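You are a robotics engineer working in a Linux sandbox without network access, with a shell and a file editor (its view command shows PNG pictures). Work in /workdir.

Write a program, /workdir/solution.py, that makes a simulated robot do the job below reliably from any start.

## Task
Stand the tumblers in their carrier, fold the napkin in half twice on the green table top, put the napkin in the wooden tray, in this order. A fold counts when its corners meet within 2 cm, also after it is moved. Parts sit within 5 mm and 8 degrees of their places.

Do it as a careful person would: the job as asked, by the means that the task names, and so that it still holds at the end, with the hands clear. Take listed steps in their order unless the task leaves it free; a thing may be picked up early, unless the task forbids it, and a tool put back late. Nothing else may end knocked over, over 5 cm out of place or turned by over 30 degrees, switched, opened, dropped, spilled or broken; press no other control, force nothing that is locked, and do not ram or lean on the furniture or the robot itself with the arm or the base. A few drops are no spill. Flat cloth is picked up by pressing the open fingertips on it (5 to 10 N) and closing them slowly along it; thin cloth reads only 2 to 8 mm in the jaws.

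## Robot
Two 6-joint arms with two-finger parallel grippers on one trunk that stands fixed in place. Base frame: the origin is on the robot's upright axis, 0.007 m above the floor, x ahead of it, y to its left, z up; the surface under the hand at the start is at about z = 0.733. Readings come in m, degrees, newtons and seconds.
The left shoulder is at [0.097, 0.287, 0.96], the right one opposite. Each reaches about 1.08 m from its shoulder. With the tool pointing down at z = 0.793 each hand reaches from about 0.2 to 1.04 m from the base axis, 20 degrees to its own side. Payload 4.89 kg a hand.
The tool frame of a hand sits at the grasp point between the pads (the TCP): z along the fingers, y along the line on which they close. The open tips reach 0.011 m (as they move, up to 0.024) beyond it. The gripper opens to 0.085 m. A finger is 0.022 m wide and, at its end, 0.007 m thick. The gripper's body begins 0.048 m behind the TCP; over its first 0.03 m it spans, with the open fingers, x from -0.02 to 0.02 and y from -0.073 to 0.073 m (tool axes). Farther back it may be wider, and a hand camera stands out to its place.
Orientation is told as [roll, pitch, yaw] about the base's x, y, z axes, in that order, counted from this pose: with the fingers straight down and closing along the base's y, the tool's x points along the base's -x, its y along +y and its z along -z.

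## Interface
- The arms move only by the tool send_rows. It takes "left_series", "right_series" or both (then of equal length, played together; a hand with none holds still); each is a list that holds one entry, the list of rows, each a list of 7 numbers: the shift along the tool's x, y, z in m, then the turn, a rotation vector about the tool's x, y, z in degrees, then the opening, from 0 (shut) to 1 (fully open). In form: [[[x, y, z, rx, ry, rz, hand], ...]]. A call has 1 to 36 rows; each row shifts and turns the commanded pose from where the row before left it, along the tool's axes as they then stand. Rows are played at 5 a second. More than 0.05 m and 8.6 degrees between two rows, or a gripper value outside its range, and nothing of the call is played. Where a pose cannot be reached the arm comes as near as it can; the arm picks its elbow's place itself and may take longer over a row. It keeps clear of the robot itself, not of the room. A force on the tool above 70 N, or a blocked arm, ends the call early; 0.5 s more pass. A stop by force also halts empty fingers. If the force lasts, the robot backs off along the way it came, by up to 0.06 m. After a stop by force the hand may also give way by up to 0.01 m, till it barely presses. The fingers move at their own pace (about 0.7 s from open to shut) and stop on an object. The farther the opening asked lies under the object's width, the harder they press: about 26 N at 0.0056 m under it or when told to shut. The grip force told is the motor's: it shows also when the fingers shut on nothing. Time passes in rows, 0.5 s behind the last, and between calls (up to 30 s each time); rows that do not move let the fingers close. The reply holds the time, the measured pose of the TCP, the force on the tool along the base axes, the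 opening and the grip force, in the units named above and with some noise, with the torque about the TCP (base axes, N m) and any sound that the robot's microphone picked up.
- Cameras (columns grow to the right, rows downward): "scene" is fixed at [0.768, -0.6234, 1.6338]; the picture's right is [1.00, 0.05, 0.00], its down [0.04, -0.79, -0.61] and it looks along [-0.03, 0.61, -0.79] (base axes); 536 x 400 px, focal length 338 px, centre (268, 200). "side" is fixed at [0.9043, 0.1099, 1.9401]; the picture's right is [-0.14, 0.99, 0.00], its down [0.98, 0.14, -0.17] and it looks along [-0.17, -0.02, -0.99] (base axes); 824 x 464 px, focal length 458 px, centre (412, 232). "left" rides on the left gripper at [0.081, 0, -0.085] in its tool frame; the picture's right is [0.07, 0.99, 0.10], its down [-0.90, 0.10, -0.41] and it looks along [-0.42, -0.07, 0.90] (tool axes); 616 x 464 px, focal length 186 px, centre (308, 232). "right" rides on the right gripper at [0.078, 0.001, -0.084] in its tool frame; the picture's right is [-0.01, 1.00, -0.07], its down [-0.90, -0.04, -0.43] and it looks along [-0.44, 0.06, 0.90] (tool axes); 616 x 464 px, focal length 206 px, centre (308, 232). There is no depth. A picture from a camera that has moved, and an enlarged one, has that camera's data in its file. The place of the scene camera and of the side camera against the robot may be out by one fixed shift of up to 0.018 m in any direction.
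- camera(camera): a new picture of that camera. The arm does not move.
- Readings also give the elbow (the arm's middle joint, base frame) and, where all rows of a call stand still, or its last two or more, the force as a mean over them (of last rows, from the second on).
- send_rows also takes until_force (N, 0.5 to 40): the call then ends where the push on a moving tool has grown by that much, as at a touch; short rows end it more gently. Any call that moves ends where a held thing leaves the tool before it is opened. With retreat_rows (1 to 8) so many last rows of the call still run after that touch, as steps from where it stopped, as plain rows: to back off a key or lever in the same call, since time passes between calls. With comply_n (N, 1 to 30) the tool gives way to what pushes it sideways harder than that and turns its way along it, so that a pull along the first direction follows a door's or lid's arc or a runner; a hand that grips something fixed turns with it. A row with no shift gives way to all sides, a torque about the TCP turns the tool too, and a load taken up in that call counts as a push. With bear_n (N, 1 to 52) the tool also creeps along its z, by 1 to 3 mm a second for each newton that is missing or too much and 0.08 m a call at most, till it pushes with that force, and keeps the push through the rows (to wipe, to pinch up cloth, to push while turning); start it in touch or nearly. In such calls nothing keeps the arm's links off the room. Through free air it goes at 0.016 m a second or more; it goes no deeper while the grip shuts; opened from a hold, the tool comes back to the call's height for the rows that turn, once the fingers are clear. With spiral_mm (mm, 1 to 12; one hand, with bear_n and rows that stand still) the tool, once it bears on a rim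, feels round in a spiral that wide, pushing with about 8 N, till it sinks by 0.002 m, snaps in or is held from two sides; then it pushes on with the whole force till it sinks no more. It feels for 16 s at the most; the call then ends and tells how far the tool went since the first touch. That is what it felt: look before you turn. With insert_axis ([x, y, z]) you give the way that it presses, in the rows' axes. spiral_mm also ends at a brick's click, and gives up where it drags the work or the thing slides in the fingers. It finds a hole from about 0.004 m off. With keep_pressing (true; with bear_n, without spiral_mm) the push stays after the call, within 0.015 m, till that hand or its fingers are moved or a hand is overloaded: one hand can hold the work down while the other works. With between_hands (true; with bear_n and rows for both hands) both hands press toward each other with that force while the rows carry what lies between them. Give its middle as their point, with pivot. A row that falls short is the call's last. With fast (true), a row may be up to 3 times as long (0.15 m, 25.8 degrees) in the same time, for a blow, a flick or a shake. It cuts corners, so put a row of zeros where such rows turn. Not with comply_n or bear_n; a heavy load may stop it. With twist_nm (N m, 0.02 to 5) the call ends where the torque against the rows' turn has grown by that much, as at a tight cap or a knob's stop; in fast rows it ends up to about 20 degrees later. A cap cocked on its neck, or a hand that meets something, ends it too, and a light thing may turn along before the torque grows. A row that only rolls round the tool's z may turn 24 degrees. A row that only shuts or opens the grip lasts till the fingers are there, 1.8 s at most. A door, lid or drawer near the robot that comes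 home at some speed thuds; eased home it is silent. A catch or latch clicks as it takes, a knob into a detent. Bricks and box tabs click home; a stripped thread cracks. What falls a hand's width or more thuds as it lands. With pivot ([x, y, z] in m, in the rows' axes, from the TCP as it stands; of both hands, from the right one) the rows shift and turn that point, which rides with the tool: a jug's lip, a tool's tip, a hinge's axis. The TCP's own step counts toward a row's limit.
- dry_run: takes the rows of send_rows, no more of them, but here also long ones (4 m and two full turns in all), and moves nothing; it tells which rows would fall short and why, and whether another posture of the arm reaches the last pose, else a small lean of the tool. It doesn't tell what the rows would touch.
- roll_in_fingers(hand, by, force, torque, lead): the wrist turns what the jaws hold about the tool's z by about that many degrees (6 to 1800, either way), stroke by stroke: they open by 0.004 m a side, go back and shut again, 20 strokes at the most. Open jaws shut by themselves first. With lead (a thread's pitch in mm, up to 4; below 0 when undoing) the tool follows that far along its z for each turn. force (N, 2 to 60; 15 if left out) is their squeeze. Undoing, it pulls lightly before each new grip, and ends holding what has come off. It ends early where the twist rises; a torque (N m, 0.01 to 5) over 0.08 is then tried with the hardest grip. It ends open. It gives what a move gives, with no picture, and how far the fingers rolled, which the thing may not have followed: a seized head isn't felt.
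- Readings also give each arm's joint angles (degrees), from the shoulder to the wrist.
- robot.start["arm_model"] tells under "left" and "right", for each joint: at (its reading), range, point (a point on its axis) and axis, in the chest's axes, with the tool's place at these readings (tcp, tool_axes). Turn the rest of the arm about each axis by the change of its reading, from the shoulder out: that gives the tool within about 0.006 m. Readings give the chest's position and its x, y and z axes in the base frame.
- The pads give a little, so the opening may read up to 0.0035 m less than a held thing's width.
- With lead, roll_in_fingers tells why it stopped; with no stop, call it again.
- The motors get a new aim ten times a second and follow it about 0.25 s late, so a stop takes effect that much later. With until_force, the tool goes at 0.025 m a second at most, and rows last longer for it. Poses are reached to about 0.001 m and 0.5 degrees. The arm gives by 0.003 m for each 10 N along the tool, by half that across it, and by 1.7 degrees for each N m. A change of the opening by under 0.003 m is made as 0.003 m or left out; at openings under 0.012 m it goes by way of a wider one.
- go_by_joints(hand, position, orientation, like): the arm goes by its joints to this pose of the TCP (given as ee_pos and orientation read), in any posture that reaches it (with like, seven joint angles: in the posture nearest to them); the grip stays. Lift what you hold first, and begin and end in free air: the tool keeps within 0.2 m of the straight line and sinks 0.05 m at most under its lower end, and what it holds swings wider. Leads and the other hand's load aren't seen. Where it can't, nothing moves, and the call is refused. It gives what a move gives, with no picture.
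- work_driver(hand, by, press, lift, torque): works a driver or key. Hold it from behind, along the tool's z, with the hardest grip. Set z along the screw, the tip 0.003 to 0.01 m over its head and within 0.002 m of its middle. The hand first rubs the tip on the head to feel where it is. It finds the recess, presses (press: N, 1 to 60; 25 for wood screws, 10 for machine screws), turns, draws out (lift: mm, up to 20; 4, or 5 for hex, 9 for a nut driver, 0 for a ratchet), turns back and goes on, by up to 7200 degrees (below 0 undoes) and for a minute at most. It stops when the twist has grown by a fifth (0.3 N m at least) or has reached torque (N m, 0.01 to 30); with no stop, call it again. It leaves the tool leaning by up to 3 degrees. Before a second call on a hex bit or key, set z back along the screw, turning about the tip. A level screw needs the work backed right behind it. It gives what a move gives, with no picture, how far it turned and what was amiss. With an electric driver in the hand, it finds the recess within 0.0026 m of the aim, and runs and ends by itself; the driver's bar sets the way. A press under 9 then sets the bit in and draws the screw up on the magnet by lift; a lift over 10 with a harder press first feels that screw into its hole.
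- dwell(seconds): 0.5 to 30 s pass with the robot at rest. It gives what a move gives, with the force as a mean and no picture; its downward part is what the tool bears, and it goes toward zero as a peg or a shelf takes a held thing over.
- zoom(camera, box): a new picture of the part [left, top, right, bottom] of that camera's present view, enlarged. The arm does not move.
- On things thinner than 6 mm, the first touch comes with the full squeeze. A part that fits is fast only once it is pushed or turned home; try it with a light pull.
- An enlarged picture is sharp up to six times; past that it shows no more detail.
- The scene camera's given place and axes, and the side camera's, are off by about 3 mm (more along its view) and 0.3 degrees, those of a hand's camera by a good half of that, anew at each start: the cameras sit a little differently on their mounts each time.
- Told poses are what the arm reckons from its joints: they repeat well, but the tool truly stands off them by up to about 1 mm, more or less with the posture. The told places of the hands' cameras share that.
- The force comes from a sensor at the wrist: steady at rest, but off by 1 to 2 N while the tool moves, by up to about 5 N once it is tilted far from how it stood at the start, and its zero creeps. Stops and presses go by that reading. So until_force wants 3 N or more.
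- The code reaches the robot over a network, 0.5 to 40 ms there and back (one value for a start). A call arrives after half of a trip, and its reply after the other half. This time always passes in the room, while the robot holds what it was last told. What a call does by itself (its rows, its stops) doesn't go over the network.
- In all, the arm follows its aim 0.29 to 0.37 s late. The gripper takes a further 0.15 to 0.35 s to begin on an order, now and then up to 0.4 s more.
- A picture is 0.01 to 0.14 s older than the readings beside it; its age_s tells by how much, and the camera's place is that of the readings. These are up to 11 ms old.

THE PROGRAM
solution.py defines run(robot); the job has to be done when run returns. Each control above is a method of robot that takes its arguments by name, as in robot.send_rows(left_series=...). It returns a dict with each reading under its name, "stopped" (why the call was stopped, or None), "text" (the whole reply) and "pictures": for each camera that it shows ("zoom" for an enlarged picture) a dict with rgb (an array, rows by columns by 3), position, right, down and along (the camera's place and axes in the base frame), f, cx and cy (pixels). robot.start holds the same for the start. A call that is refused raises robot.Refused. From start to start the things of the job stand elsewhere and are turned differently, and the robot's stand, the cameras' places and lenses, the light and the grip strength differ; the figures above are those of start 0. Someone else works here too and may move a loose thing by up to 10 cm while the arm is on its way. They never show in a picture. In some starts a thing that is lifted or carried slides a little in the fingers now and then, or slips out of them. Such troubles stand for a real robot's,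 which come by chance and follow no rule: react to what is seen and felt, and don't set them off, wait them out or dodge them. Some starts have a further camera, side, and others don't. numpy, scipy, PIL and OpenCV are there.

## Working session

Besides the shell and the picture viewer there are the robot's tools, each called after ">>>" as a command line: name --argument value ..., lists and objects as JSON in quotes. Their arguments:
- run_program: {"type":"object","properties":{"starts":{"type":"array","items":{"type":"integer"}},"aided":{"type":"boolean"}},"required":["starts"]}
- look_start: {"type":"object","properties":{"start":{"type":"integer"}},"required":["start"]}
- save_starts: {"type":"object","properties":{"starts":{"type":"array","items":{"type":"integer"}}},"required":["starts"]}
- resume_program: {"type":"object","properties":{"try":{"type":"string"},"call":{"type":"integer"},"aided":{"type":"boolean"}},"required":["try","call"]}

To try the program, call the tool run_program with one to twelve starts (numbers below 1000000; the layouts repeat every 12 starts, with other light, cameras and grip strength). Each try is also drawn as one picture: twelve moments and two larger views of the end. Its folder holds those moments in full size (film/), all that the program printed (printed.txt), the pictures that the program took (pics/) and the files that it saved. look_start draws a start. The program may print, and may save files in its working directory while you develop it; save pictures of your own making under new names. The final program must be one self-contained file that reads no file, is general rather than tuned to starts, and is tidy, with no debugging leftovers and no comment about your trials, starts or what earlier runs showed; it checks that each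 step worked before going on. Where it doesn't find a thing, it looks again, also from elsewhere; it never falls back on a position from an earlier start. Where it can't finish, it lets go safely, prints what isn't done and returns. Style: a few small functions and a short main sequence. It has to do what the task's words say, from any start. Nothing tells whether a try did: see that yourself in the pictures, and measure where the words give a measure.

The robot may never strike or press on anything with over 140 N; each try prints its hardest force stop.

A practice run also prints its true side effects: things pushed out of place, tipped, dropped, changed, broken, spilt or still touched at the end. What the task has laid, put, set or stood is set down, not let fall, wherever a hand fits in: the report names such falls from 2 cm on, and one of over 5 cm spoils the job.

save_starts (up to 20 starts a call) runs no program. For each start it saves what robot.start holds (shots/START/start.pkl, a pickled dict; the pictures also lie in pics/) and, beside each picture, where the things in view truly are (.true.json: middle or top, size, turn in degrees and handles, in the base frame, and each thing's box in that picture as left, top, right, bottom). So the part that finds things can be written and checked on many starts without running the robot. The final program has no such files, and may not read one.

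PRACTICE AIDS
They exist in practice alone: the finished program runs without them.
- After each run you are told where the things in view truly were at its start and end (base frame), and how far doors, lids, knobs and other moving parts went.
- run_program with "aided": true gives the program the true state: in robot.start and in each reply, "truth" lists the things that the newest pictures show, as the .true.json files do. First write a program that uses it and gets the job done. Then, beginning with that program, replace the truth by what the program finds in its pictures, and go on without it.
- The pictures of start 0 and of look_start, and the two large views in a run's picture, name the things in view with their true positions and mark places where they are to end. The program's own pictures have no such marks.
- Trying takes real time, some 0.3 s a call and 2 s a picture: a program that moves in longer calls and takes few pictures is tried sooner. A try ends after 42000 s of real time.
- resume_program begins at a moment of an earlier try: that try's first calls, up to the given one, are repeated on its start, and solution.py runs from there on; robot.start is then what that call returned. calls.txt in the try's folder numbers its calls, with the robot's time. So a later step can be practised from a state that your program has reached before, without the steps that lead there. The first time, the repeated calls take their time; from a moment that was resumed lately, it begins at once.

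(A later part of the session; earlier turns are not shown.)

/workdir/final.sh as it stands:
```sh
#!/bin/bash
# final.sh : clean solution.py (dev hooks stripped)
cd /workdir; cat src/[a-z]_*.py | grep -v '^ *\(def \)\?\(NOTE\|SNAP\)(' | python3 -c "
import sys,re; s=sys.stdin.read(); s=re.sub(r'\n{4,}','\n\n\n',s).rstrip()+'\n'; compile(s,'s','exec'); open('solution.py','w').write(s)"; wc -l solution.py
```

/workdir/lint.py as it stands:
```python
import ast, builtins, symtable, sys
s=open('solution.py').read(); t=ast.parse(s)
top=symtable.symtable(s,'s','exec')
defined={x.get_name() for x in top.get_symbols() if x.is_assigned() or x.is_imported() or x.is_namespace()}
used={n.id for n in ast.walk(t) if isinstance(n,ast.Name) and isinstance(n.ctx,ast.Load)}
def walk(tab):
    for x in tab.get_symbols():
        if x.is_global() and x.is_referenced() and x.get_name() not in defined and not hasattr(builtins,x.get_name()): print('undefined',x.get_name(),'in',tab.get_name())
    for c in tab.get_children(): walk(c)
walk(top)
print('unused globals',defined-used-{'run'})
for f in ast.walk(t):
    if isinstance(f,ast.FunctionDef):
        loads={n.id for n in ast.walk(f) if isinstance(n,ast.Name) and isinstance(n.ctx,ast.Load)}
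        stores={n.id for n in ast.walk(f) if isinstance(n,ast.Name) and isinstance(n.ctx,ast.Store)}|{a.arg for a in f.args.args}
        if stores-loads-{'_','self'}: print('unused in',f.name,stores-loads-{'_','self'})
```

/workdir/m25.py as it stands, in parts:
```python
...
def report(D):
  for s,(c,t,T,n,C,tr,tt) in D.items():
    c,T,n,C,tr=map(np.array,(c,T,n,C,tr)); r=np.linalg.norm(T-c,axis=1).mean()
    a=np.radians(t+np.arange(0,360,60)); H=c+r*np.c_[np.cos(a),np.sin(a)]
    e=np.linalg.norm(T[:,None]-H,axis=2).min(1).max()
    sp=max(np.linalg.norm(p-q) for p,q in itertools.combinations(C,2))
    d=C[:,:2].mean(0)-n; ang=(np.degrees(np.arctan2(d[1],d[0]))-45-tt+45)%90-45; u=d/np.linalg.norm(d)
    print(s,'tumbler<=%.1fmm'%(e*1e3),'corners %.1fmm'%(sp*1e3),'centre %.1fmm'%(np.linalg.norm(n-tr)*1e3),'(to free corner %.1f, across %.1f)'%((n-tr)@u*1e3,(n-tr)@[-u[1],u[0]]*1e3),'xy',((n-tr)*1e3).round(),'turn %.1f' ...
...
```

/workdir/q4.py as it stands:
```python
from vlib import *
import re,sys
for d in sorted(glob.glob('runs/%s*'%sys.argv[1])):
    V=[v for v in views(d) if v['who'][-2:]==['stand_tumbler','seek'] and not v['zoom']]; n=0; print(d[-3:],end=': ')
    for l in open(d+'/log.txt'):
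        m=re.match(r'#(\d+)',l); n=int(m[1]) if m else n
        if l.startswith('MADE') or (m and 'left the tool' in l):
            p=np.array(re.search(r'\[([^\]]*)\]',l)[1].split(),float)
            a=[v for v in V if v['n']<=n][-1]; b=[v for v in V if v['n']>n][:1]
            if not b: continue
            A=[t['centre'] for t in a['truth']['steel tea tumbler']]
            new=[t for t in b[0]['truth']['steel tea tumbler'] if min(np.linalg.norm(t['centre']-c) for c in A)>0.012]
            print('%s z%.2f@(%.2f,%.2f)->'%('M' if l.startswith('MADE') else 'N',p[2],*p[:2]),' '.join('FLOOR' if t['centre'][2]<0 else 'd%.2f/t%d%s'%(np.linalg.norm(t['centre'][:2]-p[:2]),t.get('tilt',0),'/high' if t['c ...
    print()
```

```bash
cd /workdir && python3 q4.py 029; python3 q5.py 029; grep -n "MADE" runs/029_start212/log.txt; tail -75 runs/029_start212/log.txt | cut -c1-260
```

```text
206: M z0.17@(0.29,0.24)-> d0.11/t86 | M z0.17@(0.25,0.25)-> d0.12/t86 | 
208: N z0.09@(0.22,0.71)-> d0.07/t0 | M z0.09@(0.35,0.63)-> d0.02/t0 | M z0.09@(0.37,0.61)-> d0.10/t86 | N z0.08@(0.12,0.66)-> d0.01/t86 | 
210: M z0.18@(0.40,0.46)-> d0.15/t86 | N z0.10@(0.20,0.39)-> d0.07/t86 | M z0.10@(0.31,0.53)-> d0.10/t86 | 
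212: M z0.17@(0.31,0.48)-> FLOOR | M z0.17@(0.18,0.40)-> d0.18/t0/high | 
213: M z0.17@(0.26,0.58)-> d0.09/t177 | M z0.09@(0.13,0.37)-> GONE | 
215: M z0.17@(0.37,0.45)-> d0.01/t0 | M z0.17@(0.43,0.33)-> d0.07/t120 | 
248: M z0.18@(0.32,0.46)-> d0.13/t86 | M z0.17@(0.24,0.41)-> d0.11/t86 | 
249: M z0.09@(0.23,0.46)-> d0.08/t86 | M z0.09@(0.14,0.51)-> d0.10/t86 | 
206 #109 t86 z26 e(-3,-1) shut35:53 low35:53 shut34:53 low45:53
206 #145 t86 z26 e(2,-1) shut35:52 low35:52 shut31:53 low45:53
208 #165 t86 z24 e(-0,1) shut34:50 low34:50 shut33:50
208 #184 t86 z24 e(-2,4) shut35:50 low34:49 shut32:50 low42:50
210 #109 t86 z27 e(0,6) shut36:57 low36:57 shut35:57 low50:57
210 #145 t86 z27 e(-1,2) shut56:52 low56:52 shut33:57 low50:57
212 #116 t0 z33 e(48,-5) shut46:49 low45:49 shut42:49 low36:49
212 #137 t86 z23 e(0,2) shut35:50 low34:50 shut30:51 low45:50
212 #191 t0 z37
212 #210 t0 z37
213 #109 t177 z35 e(-3,-2) shut44:48 low45:48 shut41:49 low35:49
213 #130 t86 z23 e(-1,1) shut34:49 low34:49 shut30:50 low43:50
213 #151 t86 z23 e(-3,-0) shut35:50 low35:50 shut32:50 low43:50
215 #146 t120 z42 e(6,-3) shut35:53 low35:53 shut33:53 low48:53
215 #167 t180 z37 e(-0,0) shut46:53 low46:53 shut43:53 low34:52
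215 #188 t86 z26 e(-1,2) shut35:52 low34:52 shut32:54 low45:54
248 #109 t86 z23 e(1,6) shut34:50 low33:50 shut30:51 low50:51
248 #145 t86 z23 e(-3,-0) shut34:50 low34:49 shut32:50 low42:50
249 #109 t86 z24 e(-3,-1) shut34:50 low34:50 shut32:50 low44:50
249 #145 t86 z24 e(1,1) shut35:48 low35:48 shut31:50 low44:50
70:MADE SLIP 7 11 [0.3122 0.4762 0.1691]
85:MADE SLIP 4 11 [0.1759 0.398  0.1691]
#201 LOOK left persist stand_tumbler seek 
#202 LOOK left persist stand_tumbler seek 
NOTE tea Carrier(x=(0.3259125609466691), y=(0.3497562485945455), turn=(22.1885810017914), size=(0.9625401408049918)) 1 [Tumbler(place=([0.6   , 0.7158]), tilt=86, mouth=270)]
#203 t306.0 r2.6 see_tumbler/seek/travel  l [0.4389 0.6741 0.2853] F[3.0, 4.7, 1.1] w0.0851  
#204 LOOK left right_tumbler see_tumbler seek 
#205 LOOK left right_tumbler see_tumbler seek 
#206 t307.5 r0.9 see_tumbler/seek/travel  l [0.4386 0.5836 0.3374] F[3.4, 5.1, 0.6] w0.0851  
#207 LOOK left right_tumbler see_tumbler seek 
#208 LOOK left right_tumbler see_tumbler seek 
#209 t311.5 r2.7 stand_tumbler/right_tumbler/travel  l [0.4467 0.7069 0.1716] F[2.4, 3.2, 0.7] w0.0751  ['left hand out of reach, approached as far as the arm can: row 16 (row 16: joint 3 at its end (1 is at the shoulder); short by 0.026 m and 0.0 degrees)']
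#210 t313.1 r1.0 stand_tumbler/right_tumbler/travel {'until_force': 10} l [0.4469 0.7061 0.1708] F[1.1, 3.7, 0.8] w0.0751  ['left hand out of reach, approached as far as the arm can: row 1 (row 1: joint 3 at its end (1 is at the shoulder); short by 0.037 m and
NOTE TROUBLE a hand did not get to its place
#211 t314.0 r0.6 free_hands/park/rise  l [0.4326 0.7061 0.1803] F[2.3, 3.1, 0.3] w0.0751 r [-0.1764 -0.4089  0.2501] F[0.2, -1.0, -0.4] w0.0851  
#212 t318.2 r2.8 persist/free_hands/park  l [-0.1094  0.4287  0.2476] F[0.3, 0.0, -0.4] w0.0851 r [-0.1763 -0.4088  0.2501] F[0.2, -0.2, -0.1] w0.0851  
#213 t320.8 r1.8 stand_tumbler/seek/travel  l [0.1832 0.3659 0.5075] F[1.0, 0.4, 0.5] w0.0851  
#214 LOOK left persist stand_tumbler seek 
#215 LOOK left persist stand_tumbler seek 
#216 t323.6 r1.6 stand_tumbler/seek/travel  l [0.1674 0.296  0.5686] F[1.7, 1.6, 0.0] w0.0851  
#217 LOOK left persist stand_tumbler seek 
#218 LOOK left persist stand_tumbler seek 
#219 t325.9 r1.6 stand_tumbler/seek/travel  l [0.1514 0.4792 0.5528] F[1.9, -0.3, -0.5] w0.0851  
#220 LOOK left persist stand_tumbler seek 
#221 LOOK left persist stand_tumbler seek 
NOTE tea Carrier(x=(0.325942627691283), y=(0.349611886721736), turn=(21.734010096703603), size=(0.9670382077414139)) 1 [Tumbler(place=([0.6   , 0.7156]), tilt=86, mouth=270)]
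#222 t329.9 r2.6 see_tumbler/seek/travel  l [0.4377 0.6755 0.2849] F[2.4, 4.5, 1.1] w0.0851  
#223 LOOK left right_tumbler see_tumbler seek 
#224 LOOK left right_tumbler see_tumbler seek 
#225 t331.4 r1.1 see_tumbler/seek/travel  l [0.439  0.5828 0.3371] F[2.5, 4.8, -0.1] w0.0851  
#226 LOOK left right_tumbler see_tumbler seek 
#227 LOOK left right_tumbler see_tumbler seek 
#228 t334.1 r1.9 see_tumbler/seek/travel  l [0.3721 0.777  0.3299] F[2.7, 4.4, 1.5] w0.0851  
#229 LOOK left right_tumbler see_tumbler seek 
#230 LOOK left right_tumbler see_tumbler seek 
NOTE TROUBLE the tumbler is not to be seen
#231 t335.9 r1.2 free_hands/park/rise  l [0.3722 0.7769 0.3299] F[3.0, 4.7, 1.3] w0.0851 r [-0.1763 -0.4087  0.2501] F[-0.1, -0.1, -0.2] w0.0851  
#232 t340.1 r2.7 persist/free_hands/park  l [-0.1072  0.4272  0.2498] F[0.9, -0.1, -0.3] w0.0851 r [-0.1763 -0.4086  0.2501] F[0.3, 0.2, -0.1] w0.0851  
#233 t343.6 r2.1 stand_tumbler/seek/travel  l [0.1836 0.3678 0.5047] F[1.2, 0.4, 0.2] w0.0851  
#234 LOOK left persist stand_tumbler seek 
#235 LOOK left persist stand_tumbler seek 
#236 t345.8 r1.3 stand_tumbler/seek/travel  l [0.1669 0.2959 0.5688] F[2.2, 1.7, 0.5] w0.0851  
#237 LOOK left persist stand_tumbler seek 
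#238 LOOK left persist stand_tumbler seek 
#239 t349.0 r1.8 stand_tumbler/seek/travel  l [0.1533 0.4781 0.5529] F[1.0, 0.0, 0.1] w0.0851  
#240 LOOK left persist stand_tumbler seek 
#241 LOOK left persist stand_tumbler seek 
NOTE tea Carrier(x=(0.32561050562055416), y=(0.34996776355560033), turn=(21.95347475885953), size=(0.9623996457669076)) 1 [Tumbler(place=([0.6  , 0.716]), tilt=86, mouth=270)]
#242 t353.0 r2.6 see_tumbler/seek/travel  l [0.4388 0.6764 0.2856] F[2.5, 4.9, 0.9] w0.0851  
#243 LOOK left right_tumbler see_tumbler seek 
#244 LOOK left right_tumbler see_tumbler seek 
#245 t355.3 r1.4 see_tumbler/seek/travel  l [0.4376 0.5838 0.3372] F[2.5, 4.7, 0.9] w0.0851  
#246 LOOK left right_tumbler see_tumbler seek 
#247 LOOK left right_tumbler see_tumbler seek 
#248 t358.0 r1.6 see_tumbler/seek/travel  l [0.3742 0.7774 0.3298] F[2.7, 4.4, 0.0] w0.0851  
#249 LOOK left right_tumbler see_tumbler seek 
#250 LOOK left right_tumbler see_tumbler seek 
Traceback (most recent call last):
  File "solution.py", line 1138, in run
    try: _run(Spy(robot))
         ~~~~^^^^^^^^^^^^
  File "solution.py", line 1158, in _run
    rig=Rig(robot); find_table(rig); park(rig,'right'); persist(rig,stand_tumbler,[])
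                                                        ~~~~~~~^^^^^^^^^^^^^^^^^^^^^^
  File "solution.py", line 1049, in persist
    if step(rig, *known):
       ~~~~^^^^^^^^^^^^^
  File "solution.py", line 786, in stand_tumbler
    return right_tumbler(rig, tea, loose[0])
  File "solution.py", line 731, in right_tumbler
    tumbler = see_tumbler(rig, fallen.place, k)
  File "solution.py", line 725, in see_tumbler
    return seek(rig, HAND, find, place + [0.03, 0], 0.3, "tumbler")
  File "solution.py", line 500, in seek
    raise Trouble(f"the {what} is not to be seen")
<run_path>.Trouble: the tumbler is not to be seen
```

View /workdir/runs/029_start212/film.png

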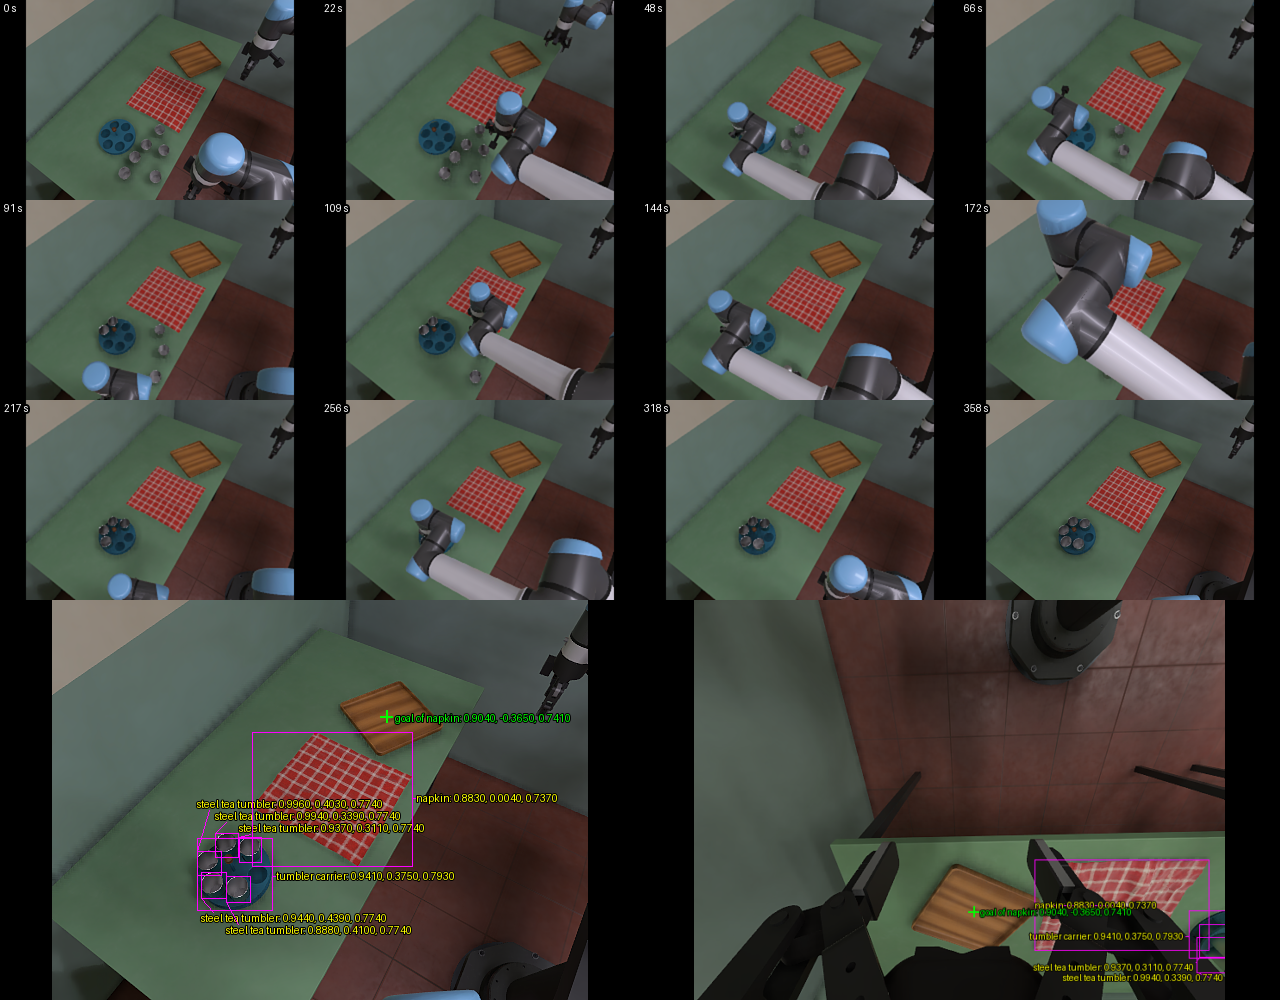

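```bash
cd /workdir && ./final.sh; python3 lint.py; awk 'length>120' solution.py; grep -n "NOTE\|SNAP\|truth\|open(" solution.py; cp solution.py solution_030.py; cp -r src src_030; md5sum solution.py
```

```text
1063 solution.py
unused globals set()
07d8b9fe22ecdc27c29a98c3a0071c33  solution.py
```

>>> run_program --starts '[260,261,262,263,264,265,266,267,268,269,270,271]'

```text
start 260: the program ran to its end; ended at 379 s after 253 calls; force stops 0; side effects: none; picture: runs/030_start260/film.png
truly, at the start (base frame, m): tumbler carrier middle [0.942, 0.376, 0.793], turned 86.0 degrees; steel tea tumbler middle [0.692, 0.306, 0.77], turned -13.0 degrees; steel tea tumbler middle [0.774, 0.495, 0.77], turned -135.0 degrees; steel tea tumbler middle [0.652, 0.426, 0.77], turned 81.0 degrees; steel tea tumbler middle [0.77, 0.232, 0.77], turned -125.0 degrees; steel tea tumbler middle [0.777, 0.334, 0.77], turned 173.0 degrees; steel tea tumbler middle [0.783, 0.413, 0.77], turned -83.0 degrees; napkin middle [0.883, 0.004, 0.737], its own corners [[0.692, 0.165, 0.737], [0.718, -0.186, 0.737], [1.075, -0.159, 0.737], [1.047, 0.193, 0.737]], 100% lying open; green table top top [1.003, 0.013, 0.736], turned -86.0 degrees; tea tray top [0.904, -0.365, 0.741], turned -116.0 degrees; wooden tray middle [0.904, -0.365, 0.747], turned -116.0 degrees
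truly, at the end (base frame, m): tumbler carrier middle [0.942, 0.374, 0.793], turned 85.0 degrees; steel tea tumbler middle [0.891, 0.409, 0.774], turned -13.0 degrees; steel tea tumbler middle [0.948, 0.435, 0.774], turned 177.0 degrees; steel tea tumbler middle [0.886, 0.346, 0.774], turned -9.0 degrees; steel tea tumbler middle [0.937, 0.311, 0.774], turned -94.0 degrees; steel tea tumbler middle [0.994, 0.337, 0.774], turned -73.0 degrees; steel tea tumbler middle [1.0, 0.399, 0.774], turned -126.0 degrees; napkin middle [0.905, -0.368, 0.743], its own corners [[0.939, -0.474, 0.744], [0.939, -0.475, 0.742], [0.942, -0.476, 0.742], [0.936, -0.471, 0.745]], 26% lying open; green table top top [1.003, 0.013, 0.736], turned -86.0 degrees; tea tray top [0.904, -0.365, 0.741], turned -116.0 degrees

start 261: the program ran to its end; ended at 385 s after 261 calls; force stops 0; side effects: none; picture: runs/030_start261/film.png
truly, at the start (base frame, m): tumbler carrier middle [0.967, 0.445, 0.803], turned -25.0 degrees; steel tea tumbler middle [0.643, 0.311, 0.781], turned 165.0 degrees; steel tea tumbler middle [0.606, 0.411, 0.781], turned 111.0 degrees; steel tea tumbler middle [0.602, 0.532, 0.781], turned -131.0 degrees; steel tea tumbler middle [0.785, 0.323, 0.781], turned -82.0 degrees; steel tea tumbler middle [0.666, 0.569, 0.781], turned -8.0 degrees; steel tea tumbler middle [0.778, 0.464, 0.781], turned -12.0 degrees; napkin middle [0.815, 0.099, 0.749], its own corners [[0.639, 0.258, 0.747], [0.666, -0.094, 0.747], [0.797, -0.003, 0.747], [0.995, 0.277, 0.76]], 82% lying open; green table top top [0.95, 0.105, 0.746], turned -86.0 degrees; tea tray top [0.809, -0.239, 0.751], turned -85.0 degrees
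truly, at the end (base frame, m): tumbler carrier middle [0.967, 0.444, 0.803], turned -25.0 degrees; steel tea tumbler middle [0.971, 0.381, 0.784], turned -157.0 degrees; steel tea tumbler middle [0.915, 0.408, 0.784], turned 110.0 degrees; steel tea tumbler middle [0.91, 0.47, 0.784], turned -46.0 degrees; steel tea tumbler middle [1.018, 0.481, 0.784], turned -80.0 degrees; steel tea tumbler middle [0.962, 0.507, 0.784], turned -44.0 degrees; steel tea tumbler middle [1.023, 0.417, 0.784], turned -5.0 degrees; napkin middle [0.81, -0.241, 0.753], its own corners [[0.896, -0.318, 0.754], [0.9, -0.316, 0.753], [0.898, -0.316, 0.752], [0.895, -0.317, 0.755]], 25% lying open; green table top top [0.95, 0.105, 0.746], turned -86.0 degrees; tea tray top [0.809, -0.239, 0.751], turned -85.0 degrees; wooden tray middle [0.809, -0.239, 0.757], turned -85.0 degrees
Looking again, because the tumbler is no longer where it was.

start 262: the program ran to its end; ended at 391 s after 261 calls; force stops 0; side effects: none; picture: runs/030_start262/film.png
truly, at the start (base frame, m): tumbler carrier middle [0.922, 0.419, 0.803], turned 23.0 degrees; steel tea tumbler middle [0.868, 0.616, 0.78], turned -176.0 degrees; steel tea tumbler middle [0.675, 0.301, 0.78], turned 136.0 degrees; steel tea tumbler middle [0.681, 0.52, 0.78], turned -131.0 degrees; steel tea tumbler middle [0.764, 0.302, 0.78], turned -71.0 degrees; steel tea tumbler middle [0.758, 0.436, 0.78], turned -102.0 degrees; steel tea tumbler middle [0.692, 0.375, 0.78], turned 75.0 degrees; napkin middle [0.874, 0.071, 0.747], its own corners [[0.686, 0.236, 0.746], [0.706, -0.116, 0.746], [1.063, -0.095, 0.746], [1.042, 0.257, 0.746]], 99% lying open; green table top top [0.971, 0.083, 0.746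], turned -89.0 degrees; tea tray top [0.877, -0.323, 0.751], turned -117.0 degrees
truly, at the end (base frame, m): tumbler carrier middle [0.922, 0.418, 0.803], turned 23.0 degrees; steel tea tumbler middle [0.981, 0.442, 0.784], turned 178.0 degrees; steel tea tumbler middle [0.863, 0.392, 0.784], turned 46.0 degrees; steel tea tumbler middle [0.872, 0.455, 0.784], turned -130.0 degrees; steel tea tumbler middle [0.972, 0.379, 0.784], turned 42.0 degrees; steel tea tumbler middle [0.93, 0.48, 0.784], turned -146.0 degrees; steel tea tumbler middle [0.913, 0.354, 0.784], turned 88.0 degrees; napkin middle [0.878, -0.324, 0.753], its own corners [[0.91, -0.434, 0.753], [0.915, -0.435, 0.752], [0.914, -0.434, 0.751], [0.912, -0.433, 0.754]], 26% lying open; green table top top [0.971, 0.083, 0.746], turned -89.0 degrees; tea tray top [0.877, -0.323, 0.751], turned -117.0 degrees
Looking again, because the tumbler is no longer where it was.

start 263: the program ran to its end; ended at 370 s after 244 calls; force stops 0; side effects: none; picture: runs/030_start263/film.png
truly, at the start (base frame, m): tumbler carrier middle [0.898, 0.373, 0.797], turned 117.0 degrees; steel tea tumbler middle [0.604, 0.285, 0.774], turned -103.0 degrees; steel tea tumbler middle [0.612, 0.395, 0.774], turned -90.0 degrees; steel tea tumbler middle [0.599, 0.562, 0.774], turned -41.0 degrees; steel tea tumbler middle [0.708, 0.284, 0.774], turned -93.0 degrees; steel tea tumbler middle [0.752, 0.415, 0.774], turned -116.0 degrees; steel tea tumbler middle [0.75, 0.54, 0.774], turned -15.0 degrees; napkin middle [0.806, 0.069, 0.738], its own corners [[0.608, 0.222, 0.738], [0.65, -0.128, 0.738], [1.005, -0.085, 0.738], [0.962, 0.265, 0.738]], 100% lying open; green table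 top top [0.925, 0.084, 0.737], turned -83.0 degrees; tea tray top [0.854, -0.327, 0.742], turned -100.0 degrees
truly, at the end (base frame, m): tumbler carrier middle [0.897, 0.373, 0.797], turned 117.0 degrees; steel tea tumbler middle [0.859, 0.316, 0.778], turned -103.0 degrees; steel tea tumbler middle [0.866, 0.433, 0.778], turned -108.0 degrees; steel tea tumbler middle [0.83, 0.378, 0.778], turned 18.0 degrees; steel tea tumbler middle [0.926, 0.312, 0.778], turned -34.0 degrees; steel tea tumbler middle [0.965, 0.369, 0.778], turned -117.0 degrees; steel tea tumbler middle [0.934, 0.43, 0.778], turned -94.0 degrees; napkin middle [0.857, -0.328, 0.745], its own corners [[0.922, -0.424, 0.745], [0.923, -0.425, 0.744], [0.924, -0.427, 0.743], [0.919, -0.425, 0.747]], 26% lying open; green table top top [0.925, 0.084, 0.737], turned -83.0 degrees; tea tray top [0.854, -0.327, 0.742], turned -100.0 degrees; wooden tray middle [0.854, -0.327, 0.748], turned -100.0 degrees

start 264: the program ran to its end; ended at 433 s after 273 calls; force stops 0; side effects: none; picture: runs/030_start264/film.png
truly, at the start (base frame, m): tumbler carrier middle [0.947, 0.45, 0.79], turned -45.0 degrees; steel tea tumbler middle [0.661, 0.309, 0.767], turned -81.0 degrees; steel tea tumbler middle [0.639, 0.391, 0.767], turned -85.0 degrees; steel tea tumbler middle [0.693, 0.631, 0.767], turned -56.0 degrees; steel tea tumbler middle [0.759, 0.311, 0.767], turned -90.0 degrees; steel tea tumbler middle [0.645, 0.514, 0.767], turned -174.0 degrees; steel tea tumbler middle [0.777, 0.533, 0.767], turned -83.0 degrees; napkin middle [0.823, 0.071, 0.734], its own corners [[0.645, 0.248, 0.733], [0.644, -0.104, 0.733], [1.001, -0.105, 0.733], [1.002, 0.247,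 0.733]], 100% lying open; green table top top [0.938, 0.091, 0.733], turned -90.0 degrees; tea tray top [0.808, -0.297, 0.738], turned -103.0 degrees
truly, at the end (base frame, m): tumbler carrier middle [0.95, 0.398, 0.79], turned -45.0 degrees; steel tea tumbler middle [0.996, 0.354, 0.771], turned 61.0 degrees; steel tea tumbler middle [0.934, 0.337, 0.771], turned -62.0 degrees; steel tea tumbler middle [0.967, 0.461, 0.771], turned -103.0 degrees; steel tea tumbler middle [1.012, 0.416, 0.771], turned -105.0 degrees; steel tea tumbler middle [0.905, 0.443, 0.771], turned -180.0 degrees; steel tea tumbler middle [0.888, 0.383, 0.771], turned 2.0 degrees; napkin middle [0.809, -0.299, 0.741], its own corners [[0.87, -0.397, 0.74], [0.873, -0.399, 0.739], [0.873, -0.4, 0.738], [0.865, -0.396, 0.743]], 26% lying open; green table top top [0.938, 0.091, 0.733], turned -90.0 degrees; tea tray top [0.808, -0.297, 0.738], turned -103.0 degrees; wooden tray middle [0.808, -0.297, 0.744], turned -103.0 degrees
Looking again, because the carrier is no longer where it was.

start 265: the program ran to its end; ended at 394 s after 254 calls; force stops 0; side effects: none; picture: runs/030_start265/film.png
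truly, at the start (base frame, m): tumbler carrier middle [0.914, 0.455, 0.805], turned -90.0 degrees; steel tea tumbler middle [0.657, 0.364, 0.783], turned -159.0 degrees; steel tea tumbler middle [0.599, 0.458, 0.783], turned 98.0 degrees; steel tea tumbler middle [0.778, 0.408, 0.783], turned 81.0 degrees; steel tea tumbler middle [0.811, 0.652, 0.783], turned 14.0 degrees; steel tea tumbler middle [0.664, 0.607, 0.783], turned -93.0 degrees; steel tea tumbler middle [0.691, 0.534, 0.783], turned -154.0 degrees; napkin middle [0.855, 0.113, 0.749], its own corners [[0.662, 0.272, 0.749], [0.693, -0.079, 0.749], [1.049, -0.047, 0.749], [1.017, 0.304, 0.749]], 100% lying open; green table top top [0.961, 0.136, 0.748], turned -84.0 degrees; tea tray top [0.843, -0.249, 0.753], turned -88.0 degrees
truly, at the end (base frame, m): tumbler carrier middle [0.914, 0.456, 0.805], turned -90.0 degrees; steel tea tumbler middle [0.915, 0.392, 0.787], turned -123.0 degrees; steel tea tumbler middle [0.858, 0.425, 0.787], turned -173.0 degrees; steel tea tumbler middle [0.97, 0.487, 0.787], turned -39.0 degrees; steel tea tumbler middle [0.97, 0.424, 0.787], turned 128.0 degrees; steel tea tumbler middle [0.858, 0.487, 0.787], turned -94.0 degrees; steel tea tumbler middle [0.914, 0.52, 0.787], turned -178.0 degrees; napkin middle [0.844, -0.252, 0.755], its own corners [[0.768, -0.337, 0.755], [0.763, -0.337, 0.754], [0.765, -0.339, 0.754], [0.765, -0.334, 0.757]], 26% lying open; green table top top [0.961, 0.136, 0.748], turned -84.0 degrees; tea tray top [0.843, -0.249, 0.753], turned -88.0 degrees

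start 266: the program ran to its end; ended at 378 s after 253 calls; force stops 0; side effects: none; picture: runs/030_start266/film.png
truly, at the start (base frame, m): tumbler carrier middle [0.897, 0.402, 0.806], turned 96.0 degrees; steel tea tumbler middle [0.632, 0.297, 0.782], turned 51.0 degrees; steel tea tumbler middle [0.633, 0.41, 0.782], turned -87.0 degrees; steel tea tumbler middle [0.596, 0.617, 0.782], turned -85.0 degrees; steel tea tumbler middle [0.712, 0.308, 0.782], turned 178.0 degrees; steel tea tumbler middle [0.717, 0.457, 0.782], turned -83.0 degrees; steel tea tumbler middle [0.707, 0.574, 0.782], turned 101.0 degrees; napkin middle [0.817, 0.068, 0.747], its own corners [[0.623, 0.226, 0.747], [0.655, -0.125, 0.747], [1.011, -0.092, 0.747], [0.978, 0.26, 0.747]], 100% lying open; green table top top [0.944, 0.088, 0.746], turned -85.0 degrees; tea tray top [0.897, -0.291, 0.751], turned -57.0 degrees
truly, at the end (base frame, m): tumbler carrier middle [0.897, 0.402, 0.806], turned 96.0 degrees; steel tea tumbler middle [0.903, 0.335, 0.786], turned 99.0 degrees; steel tea tumbler middle [0.842, 0.362, 0.786], turned -87.0 degrees; steel tea tumbler middle [0.835, 0.43, 0.786], turned -44.0 degrees; steel tea tumbler middle [0.956, 0.373, 0.786], turned -68.0 degrees; steel tea tumbler middle [0.95, 0.439, 0.786], turned 169.0 degrees; steel tea tumbler middle [0.89, 0.467, 0.786], turned 61.0 degrees; napkin middle [0.897, -0.292, 0.753], its own corners [[0.874, -0.404, 0.754], [0.872, -0.409, 0.753], [0.873, -0.41, 0.751], [0.873, -0.4, 0.755]], 26% lying open; green table top top [0.944, 0.088, 0.746], turned -85.0 degrees; tea tray top [0.897, -0.291, 0.751], turned -57.0 degrees

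start 267: the program ran to its end; ended at 390 s after 256 calls; force stops 0; side effects: none; picture: runs/030_start267/film.png
truly, at the start (base frame, m): tumbler carrier middle [0.892, 0.333, 0.792], turned -178.0 degrees; steel tea tumbler middle [0.654, 0.296, 0.77], turned 33.0 degrees; steel tea tumbler middle [0.694, 0.414, 0.77], turned -177.0 degrees; steel tea tumbler middle [0.617, 0.432, 0.77], turned -35.0 degrees; steel tea tumbler middle [0.721, 0.251, 0.77], turned -113.0 degrees; steel tea tumbler middle [0.736, 0.344, 0.77], turned -83.0 degrees; steel tea tumbler middle [0.818, 0.57, 0.77], turned 51.0 degrees; napkin middle [0.802, 0.025, 0.739], its own corners [[0.624, 0.186, 0.736], [0.647, -0.171, 0.739], [0.9, 0.051, 0.738], [0.981, 0.191, 0.736]], 83% lying open; green table top top [0.925, 0.015, 0.736], turned -89.0 degrees; tea tray top [0.859, -0.317, 0.741], turned -82.0 degrees
truly, at the end (base frame, m): tumbler carrier middle [0.892, 0.333, 0.792], turned -178.0 degrees; steel tea tumbler middle [0.865, 0.278, 0.774], turned 51.0 degrees; steel tea tumbler middle [0.92, 0.388, 0.774], turned 109.0 degrees; steel tea tumbler middle [0.859, 0.385, 0.774], turned -46.0 degrees; steel tea tumbler middle [0.926, 0.282, 0.774], turned -34.0 degrees; steel tea tumbler middle [0.955, 0.337, 0.774], turned -29.0 degrees; steel tea tumbler middle [0.83, 0.332, 0.774], turned 124.0 degrees; napkin middle [0.859, -0.317, 0.744], its own corners [[0.789, -0.411, 0.743], [0.79, -0.414, 0.742], [0.791, -0.414, 0.742], [0.786, -0.404, 0.746]], 26% lying open; green table top top [0.925, 0.015, 0.736], turned -89.0 degrees; tea tray top [0.859, -0.317, 0.741], turned -82.0 degrees; wooden tray middle [0.859, -0.317, 0.747],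 turned -82.0 degrees
Looking again, because the tumbler slipped from the fingers.

start 268: the program ran to its end; ended at 367 s after 244 calls; force stops 0; side effects: none; picture: runs/030_start268/film.png
truly, at the start (base frame, m): tumbler carrier middle [0.889, 0.51, 0.793], turned -154.0 degrees; steel tea tumbler middle [0.633, 0.362, 0.771], turned 144.0 degrees; steel tea tumbler middle [0.612, 0.457, 0.771], turned -107.0 degrees; steel tea tumbler middle [0.6, 0.536, 0.771], turned -78.0 degrees; steel tea tumbler middle [0.736, 0.363, 0.771], turned -72.0 degrees; steel tea tumbler middle [0.691, 0.477, 0.771], turned 61.0 degrees; steel tea tumbler middle [0.727, 0.593, 0.771], turned -2.0 degrees; napkin middle [0.88, 0.134, 0.737], its own corners [[0.688, 0.294, 0.737], [0.717, -0.057, 0.737], [1.073, -0.026, 0.737], [1.043, 0.325, 0.737]], 100% lying open; green table top top [0.941, 0.15, 0.736], turned -86.0 degrees; tea tray top [0.815, -0.229, 0.741], turned -120.0 degrees; wooden tray middle [0.815, -0.229, 0.746], turned -120.0 degrees
truly, at the end (base frame, m): tumbler carrier middle [0.888, 0.51, 0.793], turned -154.0 degrees; steel tea tumbler middle [0.883, 0.447, 0.775], turned 177.0 degrees; steel tea tumbler middle [0.831, 0.481, 0.775], turned -151.0 degrees; steel tea tumbler middle [0.834, 0.546, 0.775], turned -47.0 degrees; steel tea tumbler middle [0.94, 0.475, 0.775], turned -132.0 degrees; steel tea tumbler middle [0.892, 0.574, 0.775], turned 13.0 degrees; steel tea tumbler middle [0.945, 0.54, 0.775], turned -116.0 degrees; napkin middle [0.817, -0.229, 0.743], its own corners [[0.848, -0.342, 0.743], [0.847, -0.344, 0.742], [0.848, -0.344, 0.741], [0.845, -0.339, 0.747]], 26% lying open; green table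 top top [0.941, 0.15, 0.736], turned -86.0 degrees; tea tray top [0.815, -0.229, 0.741], turned -120.0 degrees; wooden tray middle [0.815, -0.229, 0.746], turned -120.0 degrees

start 269: the program ran to its end; ended at 414 s after 271 calls; force stops 0; side effects: none; picture: runs/030_start269/film.png
truly, at the start (base frame, m): tumbler carrier middle [0.938, 0.168, 0.794], turned -67.0 degrees; steel tea tumbler middle [0.669, 0.13, 0.772], turned 163.0 degrees; steel tea tumbler middle [0.694, 0.471, 0.772], turned 13.0 degrees; steel tea tumbler middle [0.697, 0.291, 0.772], turned -92.0 degrees; steel tea tumbler middle [0.91, 0.381, 0.772], turned -127.0 degrees; steel tea tumbler middle [0.766, 0.174, 0.772], turned -95.0 degrees; steel tea tumbler middle [0.814, 0.369, 0.772], turned -83.0 degrees; napkin middle [0.791, -0.124, 0.741], its own corners [[0.645, 0.073, 0.739], [0.604, -0.278, 0.739], [0.959, -0.312, 0.746], [0.845, 0.016, 0.742]], 86% lying open; green table top top [0.92, -0.137, 0.738], turned -97.0 degrees; tea tray top [0.837, -0.527, 0.743], turned -74.0 degrees
truly, at the end (base frame, m): tumbler carrier middle [0.939, 0.172, 0.794], turned -68.0 degrees; steel tea tumbler middle [0.962, 0.116, 0.776], turned -150.0 degrees; steel tea tumbler middle [0.877, 0.182, 0.776], turned 80.0 degrees; steel tea tumbler middle [0.9, 0.125, 0.776], turned -80.0 degrees; steel tea tumbler middle [0.975, 0.222, 0.776], turned 172.0 degrees; steel tea tumbler middle [1.002, 0.164, 0.776], turned -120.0 degrees; steel tea tumbler middle [0.916, 0.23, 0.776], turned -96.0 degrees; napkin middle [0.838, -0.527, 0.747], its own corners [[0.784, -0.63, 0.746], [0.784, -0.631, 0.745], [0.784, -0.631, 0.744], [0.782, -0.626, 0.748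]], 26% lying open; green table top top [0.92, -0.137, 0.738], turned -97.0 degrees; tea tray top [0.837, -0.527, 0.743], turned -74.0 degrees; wooden tray middle [0.837, -0.527, 0.749], turned -74.0 degrees
Looking again, because the tumbler did not go into its hole.

start 270: the program ran to its end; ended at 378 s after 244 calls; force stops 0; side effects: none; picture: runs/030_start270/film.png
truly, at the start (base frame, m): tumbler carrier middle [0.96, 0.389, 0.8], turned -152.0 degrees; steel tea tumbler middle [0.759, 0.203, 0.775], turned -69.0 degrees; steel tea tumbler middle [0.623, 0.185, 0.775], turned -136.0 degrees; steel tea tumbler middle [0.599, 0.406, 0.775], turned 142.0 degrees; steel tea tumbler middle [0.609, 0.304, 0.775], turned -80.0 degrees; steel tea tumbler middle [0.741, 0.301, 0.775], turned -28.0 degrees; steel tea tumbler middle [0.707, 0.477, 0.775], turned -39.0 degrees; napkin middle [0.836, -0.034, 0.737], its own corners [[0.642, 0.124, 0.737], [0.674, -0.226, 0.737], [1.03, -0.194, 0.737], [0.997, 0.157, 0.737]], 99% lying open; green table top top [0.935, -0.022, 0.736], turned -87.0 degrees; tea tray top [0.842, -0.39, 0.741], turned -90.0 degrees
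truly, at the end (base frame, m): tumbler carrier middle [0.961, 0.388, 0.8], turned -152.0 degrees; steel tea tumbler middle [0.964, 0.459, 0.779], turned -115.0 degrees; steel tea tumbler middle [0.896, 0.355, 0.779], turned -46.0 degrees; steel tea tumbler middle [0.899, 0.426, 0.779], turned 142.0 degrees; steel tea tumbler middle [0.958, 0.315, 0.779], turned -49.0 degrees; steel tea tumbler middle [1.021, 0.349, 0.779], turned 94.0 degrees; steel tea tumbler middle [1.025, 0.421, 0.779], turned -47.0 degrees; napkin middle [0.841, -0.391, 0.744], its own corners [[0.92, -0.468, 0.744], [0.925, -0.474, 0.742], [0.926, -0.476, 0.741], [0.914, -0.469, 0.745]], 26% lying open; green table top top [0.935, -0.022, 0.736], turned -87.0 degrees; tea tray top [0.842, -0.39, 0.741], turned -90.0 degrees; wooden tray middle [0.842, -0.39, 0.747], turned -90.0 degrees

start 271: the program ran to its end; ended at 418 s after 273 calls; force stops 0; side effects: none; picture: runs/030_start271/film.png
truly, at the start (base frame, m): tumbler carrier middle [0.942, 0.331, 0.792], turned 148.0 degrees; steel tea tumbler middle [0.672, 0.128, 0.768], turned -131.0 degrees; steel tea tumbler middle [0.719, 0.492, 0.768], turned 36.0 degrees; steel tea tumbler middle [0.669, 0.22, 0.768], turned -150.0 degrees; steel tea tumbler middle [0.791, 0.148, 0.768], turned -135.0 degrees; steel tea tumbler middle [0.737, 0.361, 0.768], turned 99.0 degrees; steel tea tumbler middle [0.926, 0.158, 0.768], turned 81.0 degrees; napkin middle [0.855, -0.132, 0.732], its own corners [[0.686, 0.052, 0.732], [0.668, -0.299, 0.732], [1.025, -0.317, 0.732], [1.042, 0.036, 0.732]], 99% lying open; green table top top [0.953, -0.121, 0.731], turned -93.0 degrees; tea tray top [0.878, -0.514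, 0.736], turned -53.0 degrees; wooden tray middle [0.878, -0.514, 0.743], turned -53.0 degrees
truly, at the end (base frame, m): tumbler carrier middle [0.944, 0.332, 0.792], turned 148.0 degrees; steel tea tumbler middle [0.885, 0.302, 0.772], turned -132.0 degrees; steel tea tumbler middle [0.948, 0.4, 0.772], turned 0.0 degrees; steel tea tumbler middle [0.942, 0.266, 0.772], turned -97.0 degrees; steel tea tumbler middle [1.001, 0.296, 0.772], turned -13.0 degrees; steel tea tumbler middle [1.005, 0.363, 0.772], turned 88.0 degrees; steel tea tumbler middle [0.886, 0.369, 0.772], turned 121.0 degrees; napkin middle [0.88, -0.512, 0.74], its own corners [[0.868, -0.627, 0.74], [0.865, -0.627, 0.739], [0.867, -0.627, 0.737], [0.861, -0.625, 0.743]], 26% lying open; green table top top [0.953, -0.121, 0.731], turned -93.0 degrees; tea tray top [0.878, -0.514, 0.736], turned -53.0 degrees
Looking again, because the tumbler is no longer where it was.
Looking again, because the tumbler did not go into its hole.
```

```bash
cd /workdir && cat > m30.py <<'E'
from m25 import report
D={
260:([0.942,0.374],85,[[0.891,0.409],[0.948,0.435],[0.886,0.346],[0.937,0.311],[0.994,0.337],[1.0,0.399]],[0.905,-0.368],[[0.939,-0.474,0.744],[0.939,-0.475,0.742],[0.942,-0.476,0.742],[0.936,-0.471,0.745]],[0.904,-0.365],-116),
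261:([0.967,0.444],-25,[[0.971,0.381],[0.915,0.408],[0.91,0.47],[1.018,0.481],[0.962,0.507],[1.023,0.417]],[0.81,-0.241],[[0.896,-0.318,0.754],[0.9,-0.316,0.753],[0.898,-0.316,0.752],[0.895,-0.317,0.755]],[0.809,-0.239],-85),
262:([0.922,0.418],23,[[0.981,0.442],[0.863,0.392],[0.872,0.455],[0.972,0.379],[0.93,0.48],[0.913,0.354]],[0.878,-0.324],[[0.91,-0.434,0.753],[0.915,-0.435,0.752],[0.914,-0.434,0.751],[0.912,-0.433,0.754]],[0.877,-0.323],-117),
263:([0.897,0.373],117,[[0.859,0.316],[0.866,0.433],[0.83,0.378],[0.926,0.312],[0.965,0.369],[0.934,0.43]],[0.857,-0.328],[[0.922,-0.424,0.745],[0.923,-0.425,0.744],[0.924,-0.427,0.743],[0.919,-0.425,0.747]],[0.854,-0.327],-100),
264:([0.95,0.398],-45,[[0.996,0.354],[0.934,0.337],[0.967,0.461],[1.012,0.416],[0.905,0.443],[0.888,0.383]],[0.809,-0.299],[[0.87,-0.397,0.74],[0.873,-0.399,0.739],[0.873,-0.4,0.738],[0.865,-0.396,0.743]],[0.808,-0.297],-103),
265:([0.914,0.456],-90,[[0.915,0.392],[0.858,0.425],[0.97,0.487],[0.97,0.424],[0.858,0.487],[0.914,0.52]],[0.844,-0.252],[[0.768,-0.337,0.755],[0.763,-0.337,0.754],[0.765,-0.339,0.754],[0.765,-0.334,0.757]],[0.843,-0.249],-88),
266:([0.897,0.402],96,[[0.903,0.335],[0.842,0.362],[0.835,0.43],[0.956,0.373],[0.95,0.439],[0.89,0.467]],[0.897,-0.292],[[0.874,-0.404,0.754],[0.872,-0.409,0.753],[0.873,-0.41,0.751],[0.873,-0.4,0.755]],[0.897,-0.291],-57),
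267:([0.892,0.333],-178,[[0.865,0.278],[0.92,0.388],[0.859,0.385],[0.926,0.282],[0.955,0.337],[0.83,0.332]],[0.859,-0.317],[[0.789,-0.411,0.743],[0.79,-0.414,0.742],[0.791,-0.414,0.742],[0.786,-0.404,0.746]],[0.859,-0.317],-82),
268:([0.888,0.51],-154,[[0.883,0.447],[0.831,0.481],[0.834,0.546],[0.94,0.475],[0.892,0.574],[0.945,0.54]],[0.817,-0.229],[[0.848,-0.342,0.743],[0.847,-0.344,0.742],[0.848,-0.344,0.741],[0.845,-0.339,0.747]],[0.815,-0.229],-120),
269:([0.939,0.172],-68,[[0.962,0.116],[0.877,0.182],[0.9,0.125],[0.975,0.222],[1.002,0.164],[0.916,0.23]],[0.838,-0.527],[[0.784,-0.63,0.746],[0.784,-0.631,0.745],[0.784,-0.631,0.744],[0.782,-0.626,0.748]],[0.837,-0.527],-74),
270:([0.961,0.388],-152,[[0.964,0.459],[0.896,0.355],[0.899,0.426],[0.958,0.315],[1.021,0.349],[1.025,0.421]],[0.841,-0.391],[[0.92,-0.468,0.744],[0.925,-0.474,0.742],[0.926,-0.476,0.741],[0.914,-0.469,0.745]],[0.842,-0.39],-90),
271:([0.944,0.332],148,[[0.885,0.302],[0.948,0.4],[0.942,0.266],[1.001,0.296],[1.005,0.363],[0.886,0.369]],[0.88,-0.512],[[0.868,-0.627,0.74],[0.865,-0.627,0.739],[0.867,-0.627,0.737],[0.861,-0.625,0.743]],[0.878,-0.514],-53),
}
report(D)
E
python3 m30.py; cat runs/030_start267/printed.txt; sed -n 1,5p runs/030_start267/calls.txt; ls runs/030_start267
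```

```text
260 tumbler<=1.9mm corners 8.4mm centre 3.2mm (to free corner 3.2, across 0.0) xy [ 1. -3.] turn -1.2
261 tumbler<=1.5mm corners 5.5mm centre 2.2mm (to free corner 2.1, across -0.9) xy [ 1. -2.] turn -1.0
262 tumbler<=1.6mm corners 5.2mm centre 1.4mm (to free corner 1.3, across 0.7) xy [ 1. -1.] turn -0.5
263 tumbler<=1.9mm corners 6.7mm centre 3.2mm (to free corner 2.5, across 1.9) xy [ 3. -1.] turn -1.2
264 tumbler<=1.6mm corners 10.2mm centre 2.2mm (to free corner 2.2, across -0.2) xy [ 1. -2.] turn -0.3
265 tumbler<=1.2mm corners 5.8mm centre 3.2mm (to free corner 1.5, across 2.8) xy [ 1. -3.] turn 0.1
266 tumbler<=2.6mm corners 10.8mm centre 1.0mm (to free corner 1.0, across 0.2) xy [ 0. -1.] turn 0.1
267 tumbler<=2.2mm corners 11.9mm centre 0.0mm (to free corner 0.0, across 0.0) xy [0. 0.] turn 0.3
268 tumbler<=2.0mm corners 8.4mm centre 2.0mm (to free corner 0.5, across 1.9) xy [2. 0.] turn -0.2
269 tumbler<=2.5mm corners 6.7mm centre 1.0mm (to free corner -0.5, across 0.9) xy [1. 0.] turn 1.0
270 tumbler<=1.5mm corners 14.5mm centre 1.4mm (to free corner 0.0, across -1.4) xy [-1. -1.] turn -0.2
271 tumbler<=1.8mm corners 8.7mm centre 2.8mm (to free corner -2.2, across 1.7) xy [2. 2.] turn 0.7
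Looking again, because the tumbler slipped from the fingers.
1 2.7 s send_rows
2 2.7 s camera
3 2.8 s camera
4 2.8 s camera
5 6.3 s send_rows
calls.txt
film
film.png
pics
printed.txt
solution.py
```

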